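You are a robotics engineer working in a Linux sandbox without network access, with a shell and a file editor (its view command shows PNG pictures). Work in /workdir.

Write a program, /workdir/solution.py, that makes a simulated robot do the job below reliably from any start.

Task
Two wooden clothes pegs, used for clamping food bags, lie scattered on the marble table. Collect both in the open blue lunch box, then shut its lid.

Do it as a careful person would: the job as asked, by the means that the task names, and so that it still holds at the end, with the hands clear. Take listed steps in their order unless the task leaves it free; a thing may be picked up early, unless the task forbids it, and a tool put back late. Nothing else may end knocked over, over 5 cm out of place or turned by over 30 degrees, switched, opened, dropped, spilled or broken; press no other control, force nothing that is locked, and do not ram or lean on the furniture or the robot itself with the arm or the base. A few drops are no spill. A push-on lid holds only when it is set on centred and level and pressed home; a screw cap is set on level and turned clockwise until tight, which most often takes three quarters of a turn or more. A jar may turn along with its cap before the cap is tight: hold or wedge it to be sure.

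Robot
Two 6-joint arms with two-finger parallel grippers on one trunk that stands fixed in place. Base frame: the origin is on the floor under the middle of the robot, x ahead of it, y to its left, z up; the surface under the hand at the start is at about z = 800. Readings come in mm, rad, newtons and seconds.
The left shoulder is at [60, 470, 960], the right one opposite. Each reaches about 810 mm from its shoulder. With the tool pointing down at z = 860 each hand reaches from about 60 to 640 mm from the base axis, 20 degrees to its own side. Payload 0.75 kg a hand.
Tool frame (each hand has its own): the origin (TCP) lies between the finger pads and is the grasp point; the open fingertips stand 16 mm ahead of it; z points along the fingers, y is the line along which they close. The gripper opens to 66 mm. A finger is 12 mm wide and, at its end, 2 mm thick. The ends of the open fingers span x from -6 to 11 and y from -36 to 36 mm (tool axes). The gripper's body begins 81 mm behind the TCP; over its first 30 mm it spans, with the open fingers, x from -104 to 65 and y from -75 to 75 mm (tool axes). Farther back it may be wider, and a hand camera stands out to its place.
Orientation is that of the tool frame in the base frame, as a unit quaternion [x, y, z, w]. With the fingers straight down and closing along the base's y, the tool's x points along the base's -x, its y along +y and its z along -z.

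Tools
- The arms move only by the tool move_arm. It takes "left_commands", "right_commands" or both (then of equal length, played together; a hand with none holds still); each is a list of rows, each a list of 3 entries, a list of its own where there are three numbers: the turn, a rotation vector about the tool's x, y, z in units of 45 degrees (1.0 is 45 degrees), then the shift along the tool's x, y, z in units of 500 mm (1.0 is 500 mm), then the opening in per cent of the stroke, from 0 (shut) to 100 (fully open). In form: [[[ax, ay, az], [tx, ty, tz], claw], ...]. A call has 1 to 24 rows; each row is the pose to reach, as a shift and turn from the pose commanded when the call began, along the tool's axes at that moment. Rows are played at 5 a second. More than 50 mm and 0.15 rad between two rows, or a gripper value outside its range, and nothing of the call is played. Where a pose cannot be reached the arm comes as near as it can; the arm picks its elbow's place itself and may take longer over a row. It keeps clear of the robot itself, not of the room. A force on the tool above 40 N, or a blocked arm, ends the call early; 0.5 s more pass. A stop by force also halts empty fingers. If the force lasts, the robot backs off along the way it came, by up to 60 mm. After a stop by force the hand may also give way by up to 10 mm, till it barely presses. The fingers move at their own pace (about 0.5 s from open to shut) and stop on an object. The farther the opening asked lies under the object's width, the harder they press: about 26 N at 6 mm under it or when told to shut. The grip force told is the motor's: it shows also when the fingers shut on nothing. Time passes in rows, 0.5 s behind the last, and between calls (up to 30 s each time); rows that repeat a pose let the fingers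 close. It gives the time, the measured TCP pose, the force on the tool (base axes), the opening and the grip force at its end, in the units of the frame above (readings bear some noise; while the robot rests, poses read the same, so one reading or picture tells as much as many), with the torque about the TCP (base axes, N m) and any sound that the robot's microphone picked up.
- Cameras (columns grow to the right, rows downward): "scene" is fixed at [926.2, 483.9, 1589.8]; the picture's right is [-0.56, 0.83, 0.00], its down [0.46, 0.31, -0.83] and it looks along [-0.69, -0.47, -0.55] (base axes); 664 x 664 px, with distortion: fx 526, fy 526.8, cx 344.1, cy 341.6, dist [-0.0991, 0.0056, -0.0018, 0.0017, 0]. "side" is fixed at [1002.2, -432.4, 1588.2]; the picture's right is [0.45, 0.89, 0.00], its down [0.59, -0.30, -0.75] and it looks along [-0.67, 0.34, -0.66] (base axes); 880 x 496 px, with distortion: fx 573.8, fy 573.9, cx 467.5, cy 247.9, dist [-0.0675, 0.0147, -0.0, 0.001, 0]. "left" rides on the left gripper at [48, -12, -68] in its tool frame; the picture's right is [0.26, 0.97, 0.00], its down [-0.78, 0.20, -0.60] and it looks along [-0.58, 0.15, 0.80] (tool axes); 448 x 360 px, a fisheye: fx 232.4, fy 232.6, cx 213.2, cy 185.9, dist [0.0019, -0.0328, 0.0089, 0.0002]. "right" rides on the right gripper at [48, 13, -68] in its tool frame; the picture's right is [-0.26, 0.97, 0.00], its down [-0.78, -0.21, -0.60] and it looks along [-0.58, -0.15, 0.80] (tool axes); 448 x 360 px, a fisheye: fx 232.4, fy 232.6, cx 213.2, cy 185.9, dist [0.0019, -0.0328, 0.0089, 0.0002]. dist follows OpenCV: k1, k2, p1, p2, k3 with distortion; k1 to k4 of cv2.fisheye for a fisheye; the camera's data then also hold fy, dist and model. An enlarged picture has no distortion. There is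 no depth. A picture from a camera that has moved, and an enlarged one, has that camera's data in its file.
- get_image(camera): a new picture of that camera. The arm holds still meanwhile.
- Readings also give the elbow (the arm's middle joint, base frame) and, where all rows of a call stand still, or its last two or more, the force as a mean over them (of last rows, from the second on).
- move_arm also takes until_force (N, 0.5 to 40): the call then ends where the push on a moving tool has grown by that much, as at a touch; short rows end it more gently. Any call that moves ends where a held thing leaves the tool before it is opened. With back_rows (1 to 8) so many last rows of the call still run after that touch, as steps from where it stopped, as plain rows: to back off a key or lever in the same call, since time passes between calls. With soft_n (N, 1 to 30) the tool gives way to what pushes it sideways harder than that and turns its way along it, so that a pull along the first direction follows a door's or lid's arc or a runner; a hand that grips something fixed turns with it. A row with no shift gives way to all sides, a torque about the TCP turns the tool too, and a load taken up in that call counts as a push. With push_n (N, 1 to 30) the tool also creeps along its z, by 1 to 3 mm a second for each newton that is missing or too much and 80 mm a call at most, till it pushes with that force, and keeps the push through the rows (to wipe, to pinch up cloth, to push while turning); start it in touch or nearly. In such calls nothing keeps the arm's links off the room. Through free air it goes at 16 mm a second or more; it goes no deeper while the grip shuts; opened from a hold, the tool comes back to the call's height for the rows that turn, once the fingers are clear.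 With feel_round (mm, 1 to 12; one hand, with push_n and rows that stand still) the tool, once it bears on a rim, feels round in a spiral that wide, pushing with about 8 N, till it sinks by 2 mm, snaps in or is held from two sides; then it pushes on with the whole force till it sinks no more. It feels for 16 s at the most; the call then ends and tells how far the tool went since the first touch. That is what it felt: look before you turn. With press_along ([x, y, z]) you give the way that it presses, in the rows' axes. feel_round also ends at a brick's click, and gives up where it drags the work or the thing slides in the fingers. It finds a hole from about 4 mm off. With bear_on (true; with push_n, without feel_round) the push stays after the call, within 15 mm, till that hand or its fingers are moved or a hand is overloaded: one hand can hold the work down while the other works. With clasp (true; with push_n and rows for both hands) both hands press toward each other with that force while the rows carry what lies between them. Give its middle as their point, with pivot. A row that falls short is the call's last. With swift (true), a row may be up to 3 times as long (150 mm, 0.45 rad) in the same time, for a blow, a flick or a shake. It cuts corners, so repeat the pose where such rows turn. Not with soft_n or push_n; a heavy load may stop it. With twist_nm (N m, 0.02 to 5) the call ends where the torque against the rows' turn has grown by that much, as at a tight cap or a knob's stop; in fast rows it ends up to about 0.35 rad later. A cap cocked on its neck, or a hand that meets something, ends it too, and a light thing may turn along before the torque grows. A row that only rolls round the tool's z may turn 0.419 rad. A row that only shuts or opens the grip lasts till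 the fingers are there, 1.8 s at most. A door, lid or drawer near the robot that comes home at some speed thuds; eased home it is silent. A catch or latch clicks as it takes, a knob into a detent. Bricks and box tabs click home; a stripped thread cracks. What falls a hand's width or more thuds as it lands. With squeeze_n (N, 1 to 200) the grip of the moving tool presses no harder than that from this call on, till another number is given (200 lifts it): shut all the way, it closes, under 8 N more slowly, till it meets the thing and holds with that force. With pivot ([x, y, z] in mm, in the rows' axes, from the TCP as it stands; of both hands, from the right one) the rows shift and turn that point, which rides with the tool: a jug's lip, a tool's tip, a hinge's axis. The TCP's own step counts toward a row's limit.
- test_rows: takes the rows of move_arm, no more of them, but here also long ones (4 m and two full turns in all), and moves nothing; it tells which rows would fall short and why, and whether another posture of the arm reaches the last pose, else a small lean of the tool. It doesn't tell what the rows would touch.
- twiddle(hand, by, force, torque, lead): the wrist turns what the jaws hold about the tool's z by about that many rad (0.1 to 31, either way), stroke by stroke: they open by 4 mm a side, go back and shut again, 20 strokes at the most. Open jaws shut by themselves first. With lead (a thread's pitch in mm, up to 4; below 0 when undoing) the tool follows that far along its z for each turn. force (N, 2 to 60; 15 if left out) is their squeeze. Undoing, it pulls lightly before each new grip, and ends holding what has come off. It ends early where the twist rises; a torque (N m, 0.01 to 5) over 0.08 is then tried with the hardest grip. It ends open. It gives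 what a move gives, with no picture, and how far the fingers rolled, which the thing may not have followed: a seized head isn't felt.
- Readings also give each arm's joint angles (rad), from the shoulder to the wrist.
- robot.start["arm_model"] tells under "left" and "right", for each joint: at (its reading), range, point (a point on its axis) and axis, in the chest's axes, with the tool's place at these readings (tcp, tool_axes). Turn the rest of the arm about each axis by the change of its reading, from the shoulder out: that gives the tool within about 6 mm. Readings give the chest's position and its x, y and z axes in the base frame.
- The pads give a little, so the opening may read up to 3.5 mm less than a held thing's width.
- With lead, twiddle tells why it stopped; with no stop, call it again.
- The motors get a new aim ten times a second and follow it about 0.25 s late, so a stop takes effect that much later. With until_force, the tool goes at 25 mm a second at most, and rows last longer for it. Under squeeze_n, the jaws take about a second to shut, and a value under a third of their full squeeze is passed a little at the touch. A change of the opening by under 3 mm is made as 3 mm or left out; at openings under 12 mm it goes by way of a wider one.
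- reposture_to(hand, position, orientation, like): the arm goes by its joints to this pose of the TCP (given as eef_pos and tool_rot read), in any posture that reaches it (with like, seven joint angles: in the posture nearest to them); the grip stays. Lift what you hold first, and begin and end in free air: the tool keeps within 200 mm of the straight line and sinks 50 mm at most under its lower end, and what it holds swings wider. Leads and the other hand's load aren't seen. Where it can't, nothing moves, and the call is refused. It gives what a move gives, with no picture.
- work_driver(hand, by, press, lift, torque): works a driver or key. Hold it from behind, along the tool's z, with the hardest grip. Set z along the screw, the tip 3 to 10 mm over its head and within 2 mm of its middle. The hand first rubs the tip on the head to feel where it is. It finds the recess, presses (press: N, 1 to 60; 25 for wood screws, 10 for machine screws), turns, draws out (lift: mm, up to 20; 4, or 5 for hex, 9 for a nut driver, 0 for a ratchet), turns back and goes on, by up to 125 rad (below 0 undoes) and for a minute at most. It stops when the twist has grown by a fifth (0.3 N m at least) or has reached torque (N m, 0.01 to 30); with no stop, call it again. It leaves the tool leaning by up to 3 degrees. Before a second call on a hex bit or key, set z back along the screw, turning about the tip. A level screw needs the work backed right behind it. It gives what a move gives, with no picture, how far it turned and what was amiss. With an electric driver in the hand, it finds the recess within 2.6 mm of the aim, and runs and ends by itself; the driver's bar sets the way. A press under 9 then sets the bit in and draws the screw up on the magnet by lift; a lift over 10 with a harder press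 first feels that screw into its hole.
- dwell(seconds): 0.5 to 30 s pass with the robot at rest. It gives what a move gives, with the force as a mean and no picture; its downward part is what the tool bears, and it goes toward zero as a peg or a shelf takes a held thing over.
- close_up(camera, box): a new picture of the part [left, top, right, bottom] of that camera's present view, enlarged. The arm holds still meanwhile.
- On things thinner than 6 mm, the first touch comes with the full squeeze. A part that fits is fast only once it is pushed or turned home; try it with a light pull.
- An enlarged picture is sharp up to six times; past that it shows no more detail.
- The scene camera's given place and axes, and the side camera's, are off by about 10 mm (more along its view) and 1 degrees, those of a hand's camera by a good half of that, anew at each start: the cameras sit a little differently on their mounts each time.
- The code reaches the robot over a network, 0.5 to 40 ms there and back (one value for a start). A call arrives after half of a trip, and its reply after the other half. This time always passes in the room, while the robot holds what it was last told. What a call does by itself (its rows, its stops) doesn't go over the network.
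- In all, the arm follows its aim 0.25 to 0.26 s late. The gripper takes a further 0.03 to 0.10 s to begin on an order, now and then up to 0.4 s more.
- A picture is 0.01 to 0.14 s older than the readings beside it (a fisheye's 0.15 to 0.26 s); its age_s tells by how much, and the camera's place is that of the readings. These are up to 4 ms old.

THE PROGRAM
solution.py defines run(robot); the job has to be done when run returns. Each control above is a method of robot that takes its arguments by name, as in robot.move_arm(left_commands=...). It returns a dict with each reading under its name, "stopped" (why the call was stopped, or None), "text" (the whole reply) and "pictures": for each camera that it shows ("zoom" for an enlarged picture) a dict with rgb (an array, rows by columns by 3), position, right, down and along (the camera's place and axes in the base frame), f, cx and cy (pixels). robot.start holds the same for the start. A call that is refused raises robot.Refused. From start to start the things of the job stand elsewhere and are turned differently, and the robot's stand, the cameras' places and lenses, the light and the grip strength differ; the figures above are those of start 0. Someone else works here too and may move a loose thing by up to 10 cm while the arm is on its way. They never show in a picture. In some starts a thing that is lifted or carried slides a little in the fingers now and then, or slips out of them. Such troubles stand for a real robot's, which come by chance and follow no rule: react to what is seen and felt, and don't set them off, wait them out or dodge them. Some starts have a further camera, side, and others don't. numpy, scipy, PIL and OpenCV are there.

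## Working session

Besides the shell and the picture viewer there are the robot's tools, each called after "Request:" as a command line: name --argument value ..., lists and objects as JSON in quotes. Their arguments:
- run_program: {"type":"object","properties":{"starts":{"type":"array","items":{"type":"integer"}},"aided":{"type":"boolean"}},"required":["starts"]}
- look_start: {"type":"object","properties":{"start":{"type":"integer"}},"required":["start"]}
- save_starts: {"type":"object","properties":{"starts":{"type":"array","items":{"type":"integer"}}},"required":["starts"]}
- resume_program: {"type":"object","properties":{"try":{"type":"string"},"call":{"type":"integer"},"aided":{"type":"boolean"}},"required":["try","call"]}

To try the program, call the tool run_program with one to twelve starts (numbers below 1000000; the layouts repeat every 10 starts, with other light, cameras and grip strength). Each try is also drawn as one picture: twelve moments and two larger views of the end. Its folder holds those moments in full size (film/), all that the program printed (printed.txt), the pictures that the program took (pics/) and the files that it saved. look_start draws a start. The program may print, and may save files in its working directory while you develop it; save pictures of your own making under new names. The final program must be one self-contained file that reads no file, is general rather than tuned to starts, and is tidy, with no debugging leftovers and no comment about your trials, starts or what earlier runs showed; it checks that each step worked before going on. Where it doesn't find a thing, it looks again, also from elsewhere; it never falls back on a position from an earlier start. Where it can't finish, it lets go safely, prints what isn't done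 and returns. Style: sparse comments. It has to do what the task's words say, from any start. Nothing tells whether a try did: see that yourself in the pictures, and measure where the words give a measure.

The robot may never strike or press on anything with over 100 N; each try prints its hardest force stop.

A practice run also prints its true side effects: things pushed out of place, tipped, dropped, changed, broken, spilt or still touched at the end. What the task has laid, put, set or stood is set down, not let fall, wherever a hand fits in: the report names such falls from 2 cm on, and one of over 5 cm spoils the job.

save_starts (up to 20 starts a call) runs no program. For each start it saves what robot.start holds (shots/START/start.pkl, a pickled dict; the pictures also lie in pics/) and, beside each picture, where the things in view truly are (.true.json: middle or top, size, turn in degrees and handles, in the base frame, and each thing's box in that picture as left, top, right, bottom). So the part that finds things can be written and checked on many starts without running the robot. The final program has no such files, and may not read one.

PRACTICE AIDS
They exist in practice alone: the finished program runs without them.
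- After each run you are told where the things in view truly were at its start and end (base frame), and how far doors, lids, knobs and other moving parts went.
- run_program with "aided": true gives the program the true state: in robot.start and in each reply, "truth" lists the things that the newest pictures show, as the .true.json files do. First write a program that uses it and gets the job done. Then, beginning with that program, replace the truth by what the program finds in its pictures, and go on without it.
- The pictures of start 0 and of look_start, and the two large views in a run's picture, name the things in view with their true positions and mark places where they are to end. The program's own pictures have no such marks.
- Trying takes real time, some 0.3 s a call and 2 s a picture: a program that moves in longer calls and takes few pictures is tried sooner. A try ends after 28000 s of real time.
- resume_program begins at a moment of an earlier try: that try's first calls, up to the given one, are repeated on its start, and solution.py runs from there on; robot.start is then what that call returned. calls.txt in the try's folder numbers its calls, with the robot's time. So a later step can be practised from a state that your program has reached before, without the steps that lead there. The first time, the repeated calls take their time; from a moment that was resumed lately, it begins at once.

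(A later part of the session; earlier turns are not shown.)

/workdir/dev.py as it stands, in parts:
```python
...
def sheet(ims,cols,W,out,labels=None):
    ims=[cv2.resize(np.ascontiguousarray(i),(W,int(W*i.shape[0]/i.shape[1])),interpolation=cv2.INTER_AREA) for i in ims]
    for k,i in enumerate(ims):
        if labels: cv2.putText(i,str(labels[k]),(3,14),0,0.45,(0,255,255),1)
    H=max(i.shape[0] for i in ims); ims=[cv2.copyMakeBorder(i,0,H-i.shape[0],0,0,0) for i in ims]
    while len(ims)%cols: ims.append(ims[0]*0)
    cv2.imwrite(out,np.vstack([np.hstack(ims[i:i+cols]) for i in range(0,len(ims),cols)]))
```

```bash
cd /workdir && sed -n 1130,1457p solution.py
```

```text
class Job:
    def __init__(self, robot):
        self.robot = robot
        self.sounds = []
        self.arms = {side: Arm(robot, side, self.sounds) for side in ("left", "right")}
        self.scene = Scene(robot, self.arms)
        self.active = None
        self.taken = np.zeros((0, 2))
        self.lifted = self.laid_in_box = self.seen_in_box = 0
        self.hand_over_cost = HAND_OVER_COST
        self.sightings, self.misses = [], []
        self.last_grasp = None
        self.nudged = False

    @property
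    def box(self):
        return self.scene.box

    def park(self, arm):
        position, R = arm.rest_pose()
        if np.linalg.norm(arm.position - position) > 40:
            arm.travel(self.box, position, R)

    def make_way(self, arm):
        for other in self.arms.values():
            if other is not arm:
                self.park(other)
        self.active = arm

    def take_turn(self, arm):
        self.make_way(arm)
        if not arm.calibrated:
            self.look_into_box([arm])

    def go_shut(self, plan, position):
        """Take the plan's hand there, shut. Tells whether the box still stands where it did."""
        box = self.box
        self.take_turn(plan.arm)
        plan.arm.grip(0)
        plan.arm.travel(self.box, position, plan.R)
        self.scene.look(plan.arm)
        return self.box.shift_from(box) < 10

    def nearest_first(self, point):
        return sorted(self.arms.values(), key=lambda arm: arm.distance(point))

    # ---- looking about

    def look_from(self, arms, target, distance, spots, calibrate=False):
        for arm in arms:
            plan = plan_look(arm, self.box, target, distance, spots)
            if plan:
                self.make_way(arm)
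                arm.travel(self.box, plan.position, plan.R)
                if arm.width < 4:
                    arm.grip(RELEASE_WIDTH)
                return self.scene.look(arm, calibrate)
        return []

    def look_into_box(self, arms):
        u, v = grid([-70, 0, 70], [-35, 0, 35])
        return self.look_from(arms, self.box.at([0, 15, 40]), 270.0, self.box.at(np.c_[u, v, np.full(9, 8)]), True)

    def look_over(self, place):
        spots = place + 5 * UP + np.tile([[6], [35]], (6, 1)) * heading(np.arange(12) * np.pi / 6)
        return self.look_from(self.nearest_first(place), place, 230.0, spots)

    def find_box(self):
        self.scene.locate_box([self.scene.view(c, picture) for c, picture in self.robot.start["pictures"].items()])
        for y in (-200, 200, -480, 480):
            if not self.scene.box_found:
                self.look_over(np.array([420, y, TABLE + 90]))
        if not self.scene.box_found:
            raise Stuck("the lunch box was not found")
        self.look_into_box(self.nearest_first(self.box.centre))

    def candidates(self, views):
        pegs = self.scene.loose_pegs(views)
        self.sightings += [peg.position for peg in pegs if peg.likeness > 0.3]
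        for peg in pegs:
            peg.likeness *= 0.9 ** len(self.missed(peg))
        return sorted(pegs, key=lambda peg: -peg.likeness)

    def missed(self, peg):
        return [R for position, R in self.misses if np.linalg.norm(peg.position - position) < 30]

    def find_peg(self):
        self.sightings = []
        pegs = self.candidates(self.scene.look(self.active))
        if not pegs or pegs[0].likeness < SURE:
            self.make_way(None)
            pegs = self.candidates(self.scene.look())
        if pegs and pegs[0].likeness >= SURE:
            return pegs[0]
        places = [peg.position * LEVEL + TABLE * UP for peg in pegs[:3] if peg.likeness > 0.25]
        places += self.scene.blind_spots() + [np.array([410, y, TABLE]) for y in (-520, -260, 0, 260, 520)]
        # from afar, a peg that touches the box never looks sure
        pegs = [peg for peg in pegs if self.box.distance(peg.position) < 30]
        for place in places:
            pegs += self.candidates(self.look_over(place)[:1])
            if any(peg.likeness >= SURE for peg in pegs):
                break
        likely = [peg for peg in pegs if peg.whole and peg.likeness > 0.5]
        return max(likely, key=lambda peg: peg.likeness, default=None)

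    def count_in_box(self):
        arms = sorted(self.nearest_first(self.box.centre), key=lambda arm: arm is not self.active)
        views = self.look_into_box(arms)[:1]
        if not views:
            self.make_way(None)
            views = self.scene.look()
        found = [wood_in_box(view, self.box) for view in views]
        self.taken, self.seen_in_box = max(found, key=lambda wood: len(wood[0]))

    # ---- pegs

    def choose_grasp(self, peg):
        plans, solid = [], replace(self.box, solid=True)
        for tight in (False, True):
            for arm in self.arms.values():
                grasp = plan_grasp(arm, solid, peg, self.missed(peg), tight)
                if grasp:
                    put = plan_in_box(arm, self.box, peg_in_hand(grasp.position, grasp.R, peg), self.taken)
                    onward = min(put.cost if put else np.inf, self.hand_over_cost)
                    plans.append(replace(grasp, cost=grasp.cost + onward))
            if any(plan.cost < 22 for plan in plans):
                break
        return best_of(plans)

    def adjusted(self, plan, before, now, reach):
        """The grasp moved along with the peg, unless that is gone or lies too differently for it."""
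        if now is None or not now.matches(before, reach):
            return None
        plan = plan.following(before, now)
        gap = plan.arm.gap(replace(self.box, solid=True), plan.position, plan.R, plan.width)
        return plan if gap > -4 else None

    def pick(self, peg):
        """Come down on the peg in steps, looking between them. Tells whether it is held."""
        for _ in range(4):
            first = self.choose_grasp(peg)
            if (first is None or first.cost > 30) and not self.nudged and self.nudge_box(peg):
                continue
            if first is None:
                break
            arm = first.arm
            self.take_turn(arm)
            box = self.box
            arm.grip(first.width)
            arm.travel(box, first.above(RISE), first.R)
            seen = self.scene.sight(self.scene.look(arm)[0], peg)
            second = self.adjusted(first, peg, seen, 28)
            if second and self.box.shift_from(box) < 10:
                peg = seen
                arm.close_in(second.above(RISE - 15), second.R)
                arm.close_in(second.above(32), second.R)
                seen = self.scene.sight(self.scene.view(arm.side), peg)
                last = self.adjusted(second, peg, seen, 15)
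                # glare may never show all of the peg: at a second go, a part of it will do
                if last and (peg.whole or seen.whole or self.missed(peg)) and self.grasp(last, seen):
                    return True
                arm.move_to(second.above(RISE), second.R)
                self.scene.look()
                seen = None if last else seen
            if seen is None:
                break
            peg = seen
        self.misses.append((peg.position, first.R if first else FINGERS_DOWN))
        return False

    def grasp(self, plan, peg):
        arm = plan.arm
        arm.close_in(plan.position + 18 * UP, plan.R)
        arm.touch_down(plan)
        # a little pressure keeps slanting fingers on the table as they close
        arm.bear_down(7 * arm.give + min(16 * abs(plan.R[2, 1]), 12 * arm.give))
        for _ in range(2):
            if arm.force[2] < 7:
                arm.bear_down(5 * arm.give)
        arm.grip(0)
        if not 6 < arm.width < PEG_WIDTH + 1.5:
            arm.grip(plan.width)
            return False
        arm.held, self.last_grasp = peg_in_hand(arm.position, arm.R, peg), plan
        self.lifted += 1
        arm.move_to(plan.above(RISE), plan.R, 80.0)
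        return True

    def nudge_box(self, peg):
        """Slide the box a little away from a peg that it hems in. Tells whether the hand went there."""
        box, way = self.box, -self.box.outward(peg.position)
        near = box.distance(peg.position) < 90
        plan = best_of(plan_nudge(arm, box, peg.position, way) for arm in self.arms.values() if near)
        if plan is None:
            return False
        arm = plan.arm
        if self.go_shut(plan, plan.above(RISE)):
            self.nudged = True
            arm.close_in(plan.above(35), plan.R)
            arm.settle(plan.position, plan.R)
            arm.shift(NUDGE * way, 30.0)
            arm.shift(-12 * way, 30.0)
            arm.move_to(arm.position + RISE * plan.out, plan.R, 70.0)
            self.scene.look()
        return True

    def set_down(self, plan, slack):
        """From over the plan's pose. The fingers open only where the hand gets within slack of it."""
        arm = plan.arm
        arm.settle(plan.above(RISE - 10), plan.R)
        arm.close_in(plan.above(45), plan.R)
        arm.close_in(plan.above(22), plan.R)
        if arm.touch_down(plan) < slack:
            arm.held = None
            arm.grip(plan.width)
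        arm.move_to(plan.above(RISE), plan.R, 70.0)
        return arm.held is None

    def deliver(self, arm):
        for attempt in range(5):
            box = self.box
            plan = plan_in_box(arm, box, arm.held, self.taken)
            if plan is None or plan.cost > self.hand_over_cost + 3:
                plan = plan_hand_over(arm, box, arm.held, self.last_grasp.position, self.sightings) or plan
            if plan is None:
                break
            arm.travel(box, plan.above(RISE), plan.R, low=True)
            view = self.scene.look(arm)[0]
            if self.box.shift_from(box) > 10:
                self.taken = wood_in_box(view, self.box)[0]
            elif self.set_down(plan, 12 + 3 * attempt):
                inside = box.covers(plan.position)
                self.laid_in_box += inside
                self.hand_over_cost = HAND_OVER_COST + (0 if inside else self.hand_over_cost)
                return
        raise Stuck("found no way to set the peg down in the box")

    def collect(self):
        for _ in range(14):
            if self.lifted:
                self.count_in_box()
            if min(self.lifted, self.seen_in_box) >= PEG_COUNT:
                return
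            peg = self.find_peg()
            if peg is None:
                break
            with suppress(Slipped):
                if self.pick(peg):
                    self.deliver(self.active)
        self.count_in_box()
        if max(self.seen_in_box, self.laid_in_box) < PEG_COUNT:
            raise Stuck("a peg was not found or could not be picked up")

    # ---- the lid

    def approach(self, planner, entry):
        """Bring a shut hand to the best plan's entry. If the box has moved meanwhile, count again and go again."""
        for _ in range(4):
            plan = best_of(planner(arm, self.box) for arm in self.arms.values())
            if plan is None:
                break
            if self.go_shut(plan, entry(plan)):
                return plan
            if not self.scene.lid_touched:
                self.collect()
        raise Stuck("the lid is out of reach")

    def swing_lid(self):
        stroke = self.approach(plan_stroke, lambda plan: plan.entry)
        arm = stroke.arm
        arm.close_in((stroke.entry + stroke.start) / 2, stroke.R)
        arm.settle(stroke.start, stroke.R)
        self.scene.lid_touched = True
        arm.follow(arm.aim[0] + stroke.arc - arm.position, [arm.aim[1]] * len(stroke.arc), 45.0)
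        arm.move_to(stroke.arc[-1] + 50 * UP, stroke.R)
        self.scene.look()

    def clicked(self):
        return any("click" in sound for sound in self.sounds)

    def press_lid(self, reach_out):
        plan = self.approach(lambda arm, box: plan_press(arm, box, reach_out), lambda plan: plan.above(RISE))
        arm = plan.arm
        arm.close_in(plan.above(45), plan.R)
        arm.close_in(plan.above(20), plan.R)
        arm.touch_down(replace(plan, position=plan.above(6)))
        for _ in range(14):
            if self.clicked() or arm.force[2] > 35 or arm.bear_down(4 * arm.give):
                break
        arm.move_to(arm.position + RISE * UP, plan.R, 70.0)
        self.scene.look()

    def shut(self):
        self.sounds.clear()
        reaches = [114.0, 122.0, 106.0, 122.0]
        for _ in range(9):
            if self.box.lid > NEARLY_SHUT:
                self.swing_lid()
            elif self.clicked():
                return
            elif reaches:
                self.press_lid(reaches.pop(0))
        raise Stuck("the lid did not come down" if self.box.lid > NEARLY_SHUT else "its catch did not click")

    def leave(self):
        for arm in self.arms.values():
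            try:
                if arm.held is not None:
                    arm.travel(self.box, self.last_grasp.above(RISE), self.last_grasp.R, low=True)
                    self.set_down(self.last_grasp, 20)
                self.park(arm)
            except (Stuck, Slipped, self.robot.Refused):
                print(f"The {arm.side} arm could not be drawn back.")


def run(robot):
    job = Job(robot)
    left_to_do = "the pegs are not both in the box and its lid is open"
    try:
        job.find_box()
        job.collect()
        left_to_do = "the pegs are in the box, but its lid is not shut tight"
        job.shut()
        print("Both pegs are in the lunch box and its lid is shut.")
    except (Stuck, robot.Refused) as reason:
        print(f"Not done: {left_to_do} ({reason}).")
    job.leave()
```

```bash
cd /workdir && cat > /tmp/h.py <<'E'
import sys
sys.path.insert(0,'/workdir')
from dev import *
import os
ims=[];lab=[]
for s in sys.argv[1:]:
    fs=[f for f in sorted(glob.glob(f'runs/027_start{s}/pics/*.png')) if f.endswith(('left.png','right.png')) and '/000_' not in f][:14]
    for f in fs:
        ims.append(cv2.imread(f)); lab.append(s+' '+os.path.basename(f)[:5])
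sheet(ims,7,260,'/tmp/h.png',lab)
E
OMP_NUM_THREADS=1 python /tmp/h.py 75565 86676 108898
```

```text
(no output)
```

View /tmp/h.png

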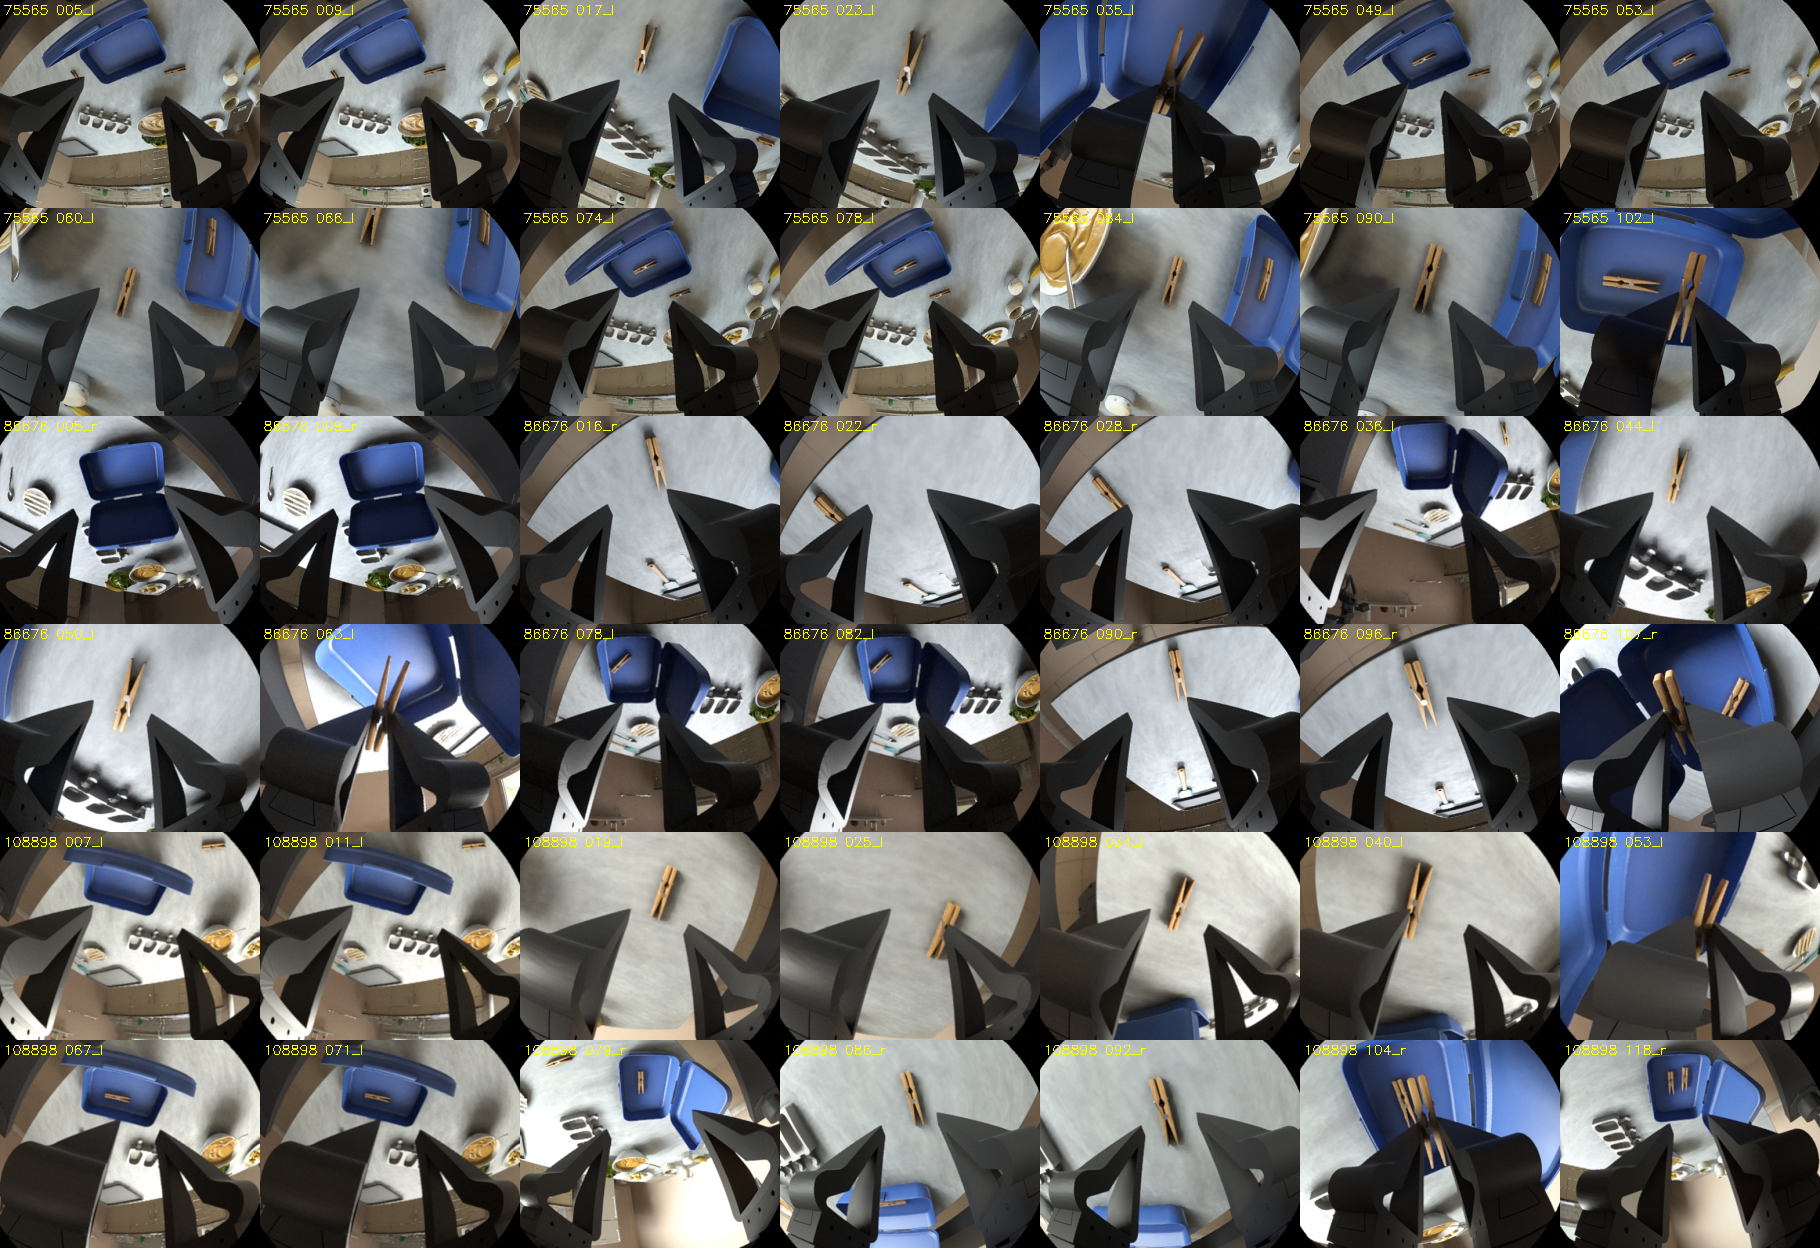

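```bash
cd /workdir && cat > /tmp/h2.py <<'E'
import sys
sys.path.insert(0,'/workdir')
from dev import *
import os
ims=[];lab=[]
for s in sys.argv[1:]:
    fs=[f for f in sorted(glob.glob(f'runs/027_start{s}/pics/*.png')) if f.endswith(('left.png','right.png')) and '/000_' not in f][2:11]
    for f in fs:
        ims.append(cv2.imread(f)); lab.append(s+' '+os.path.basename(f)[:5])
sheet(ims,9,210,'/tmp/h2.png',lab)
E
OMP_NUM_THREADS=1 python /tmp/h2.py 20010 31121 42232 53343 64454 97787 119909
```

```text
(no output)
```

View /tmp/h2.png

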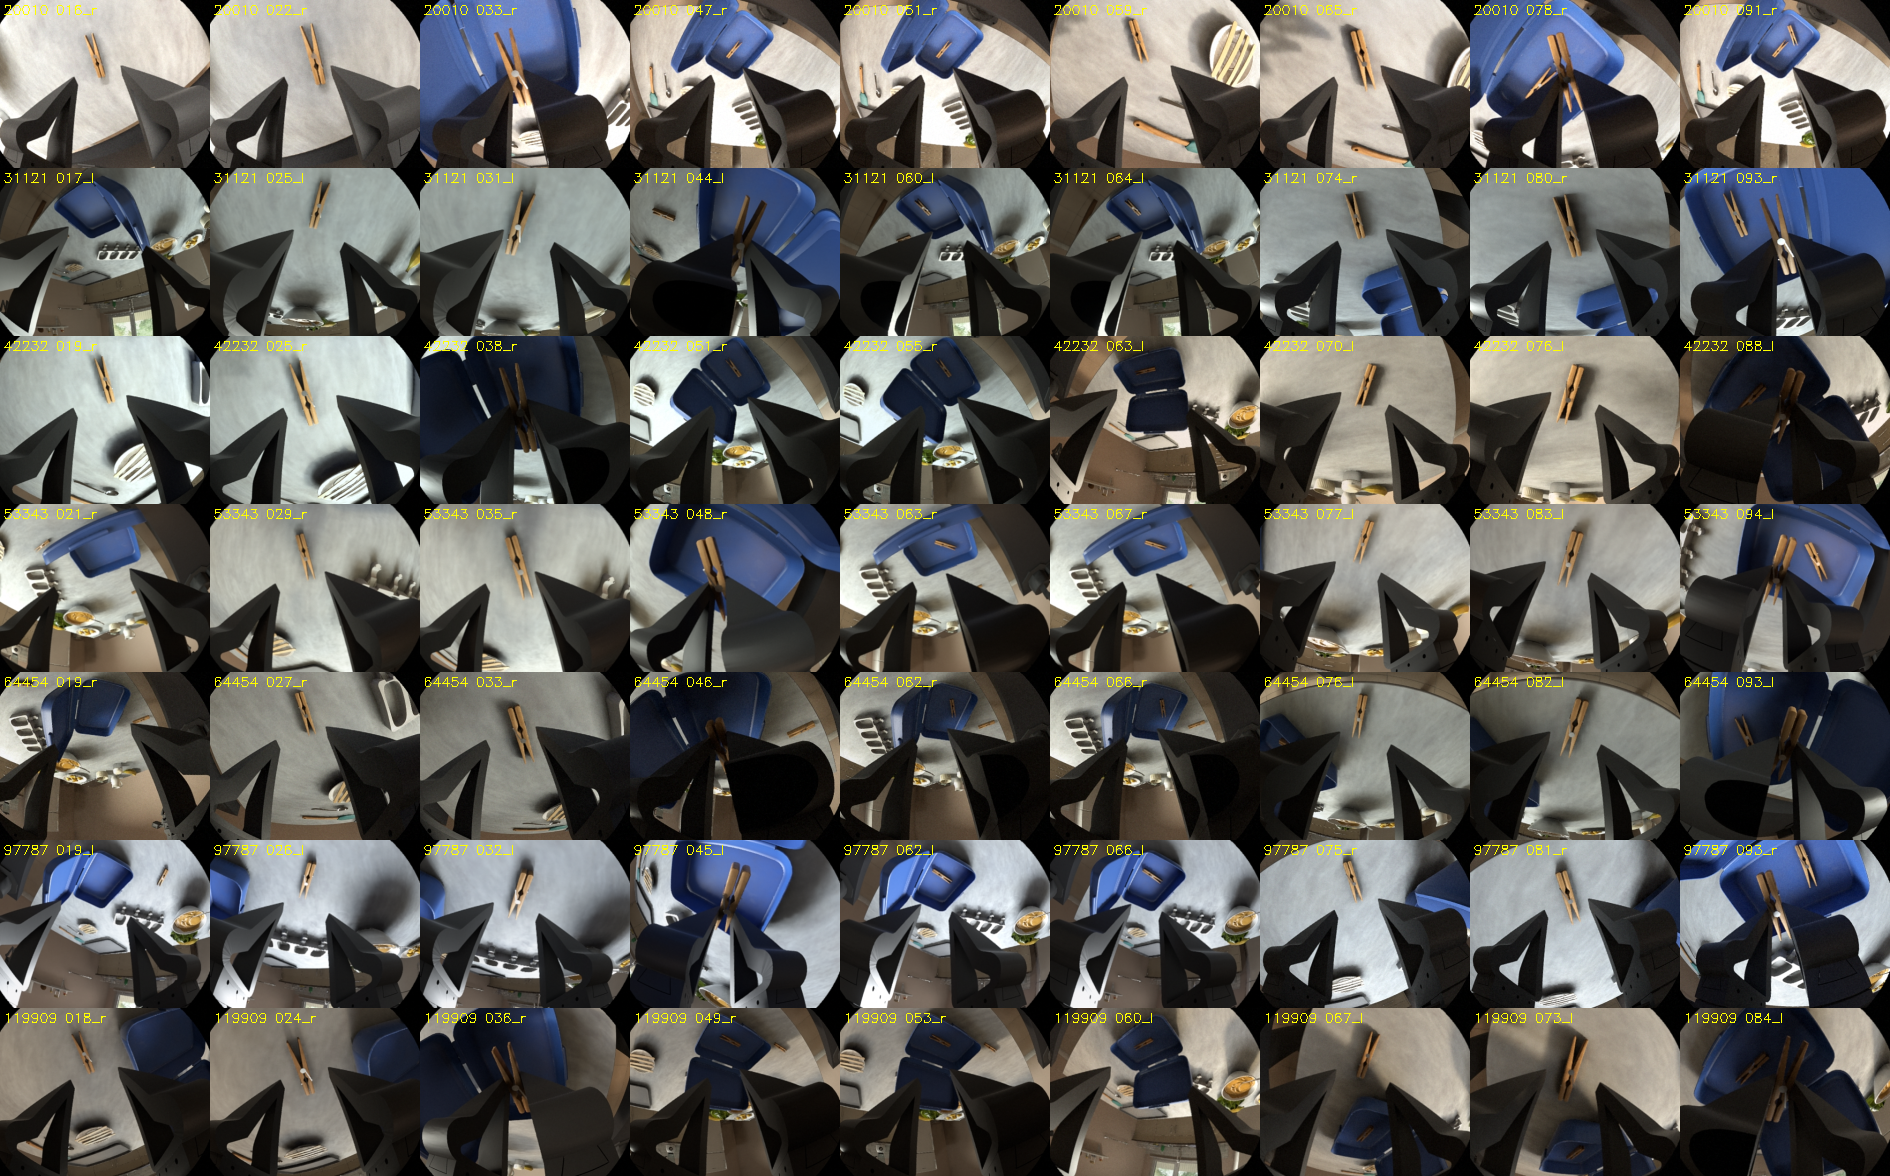

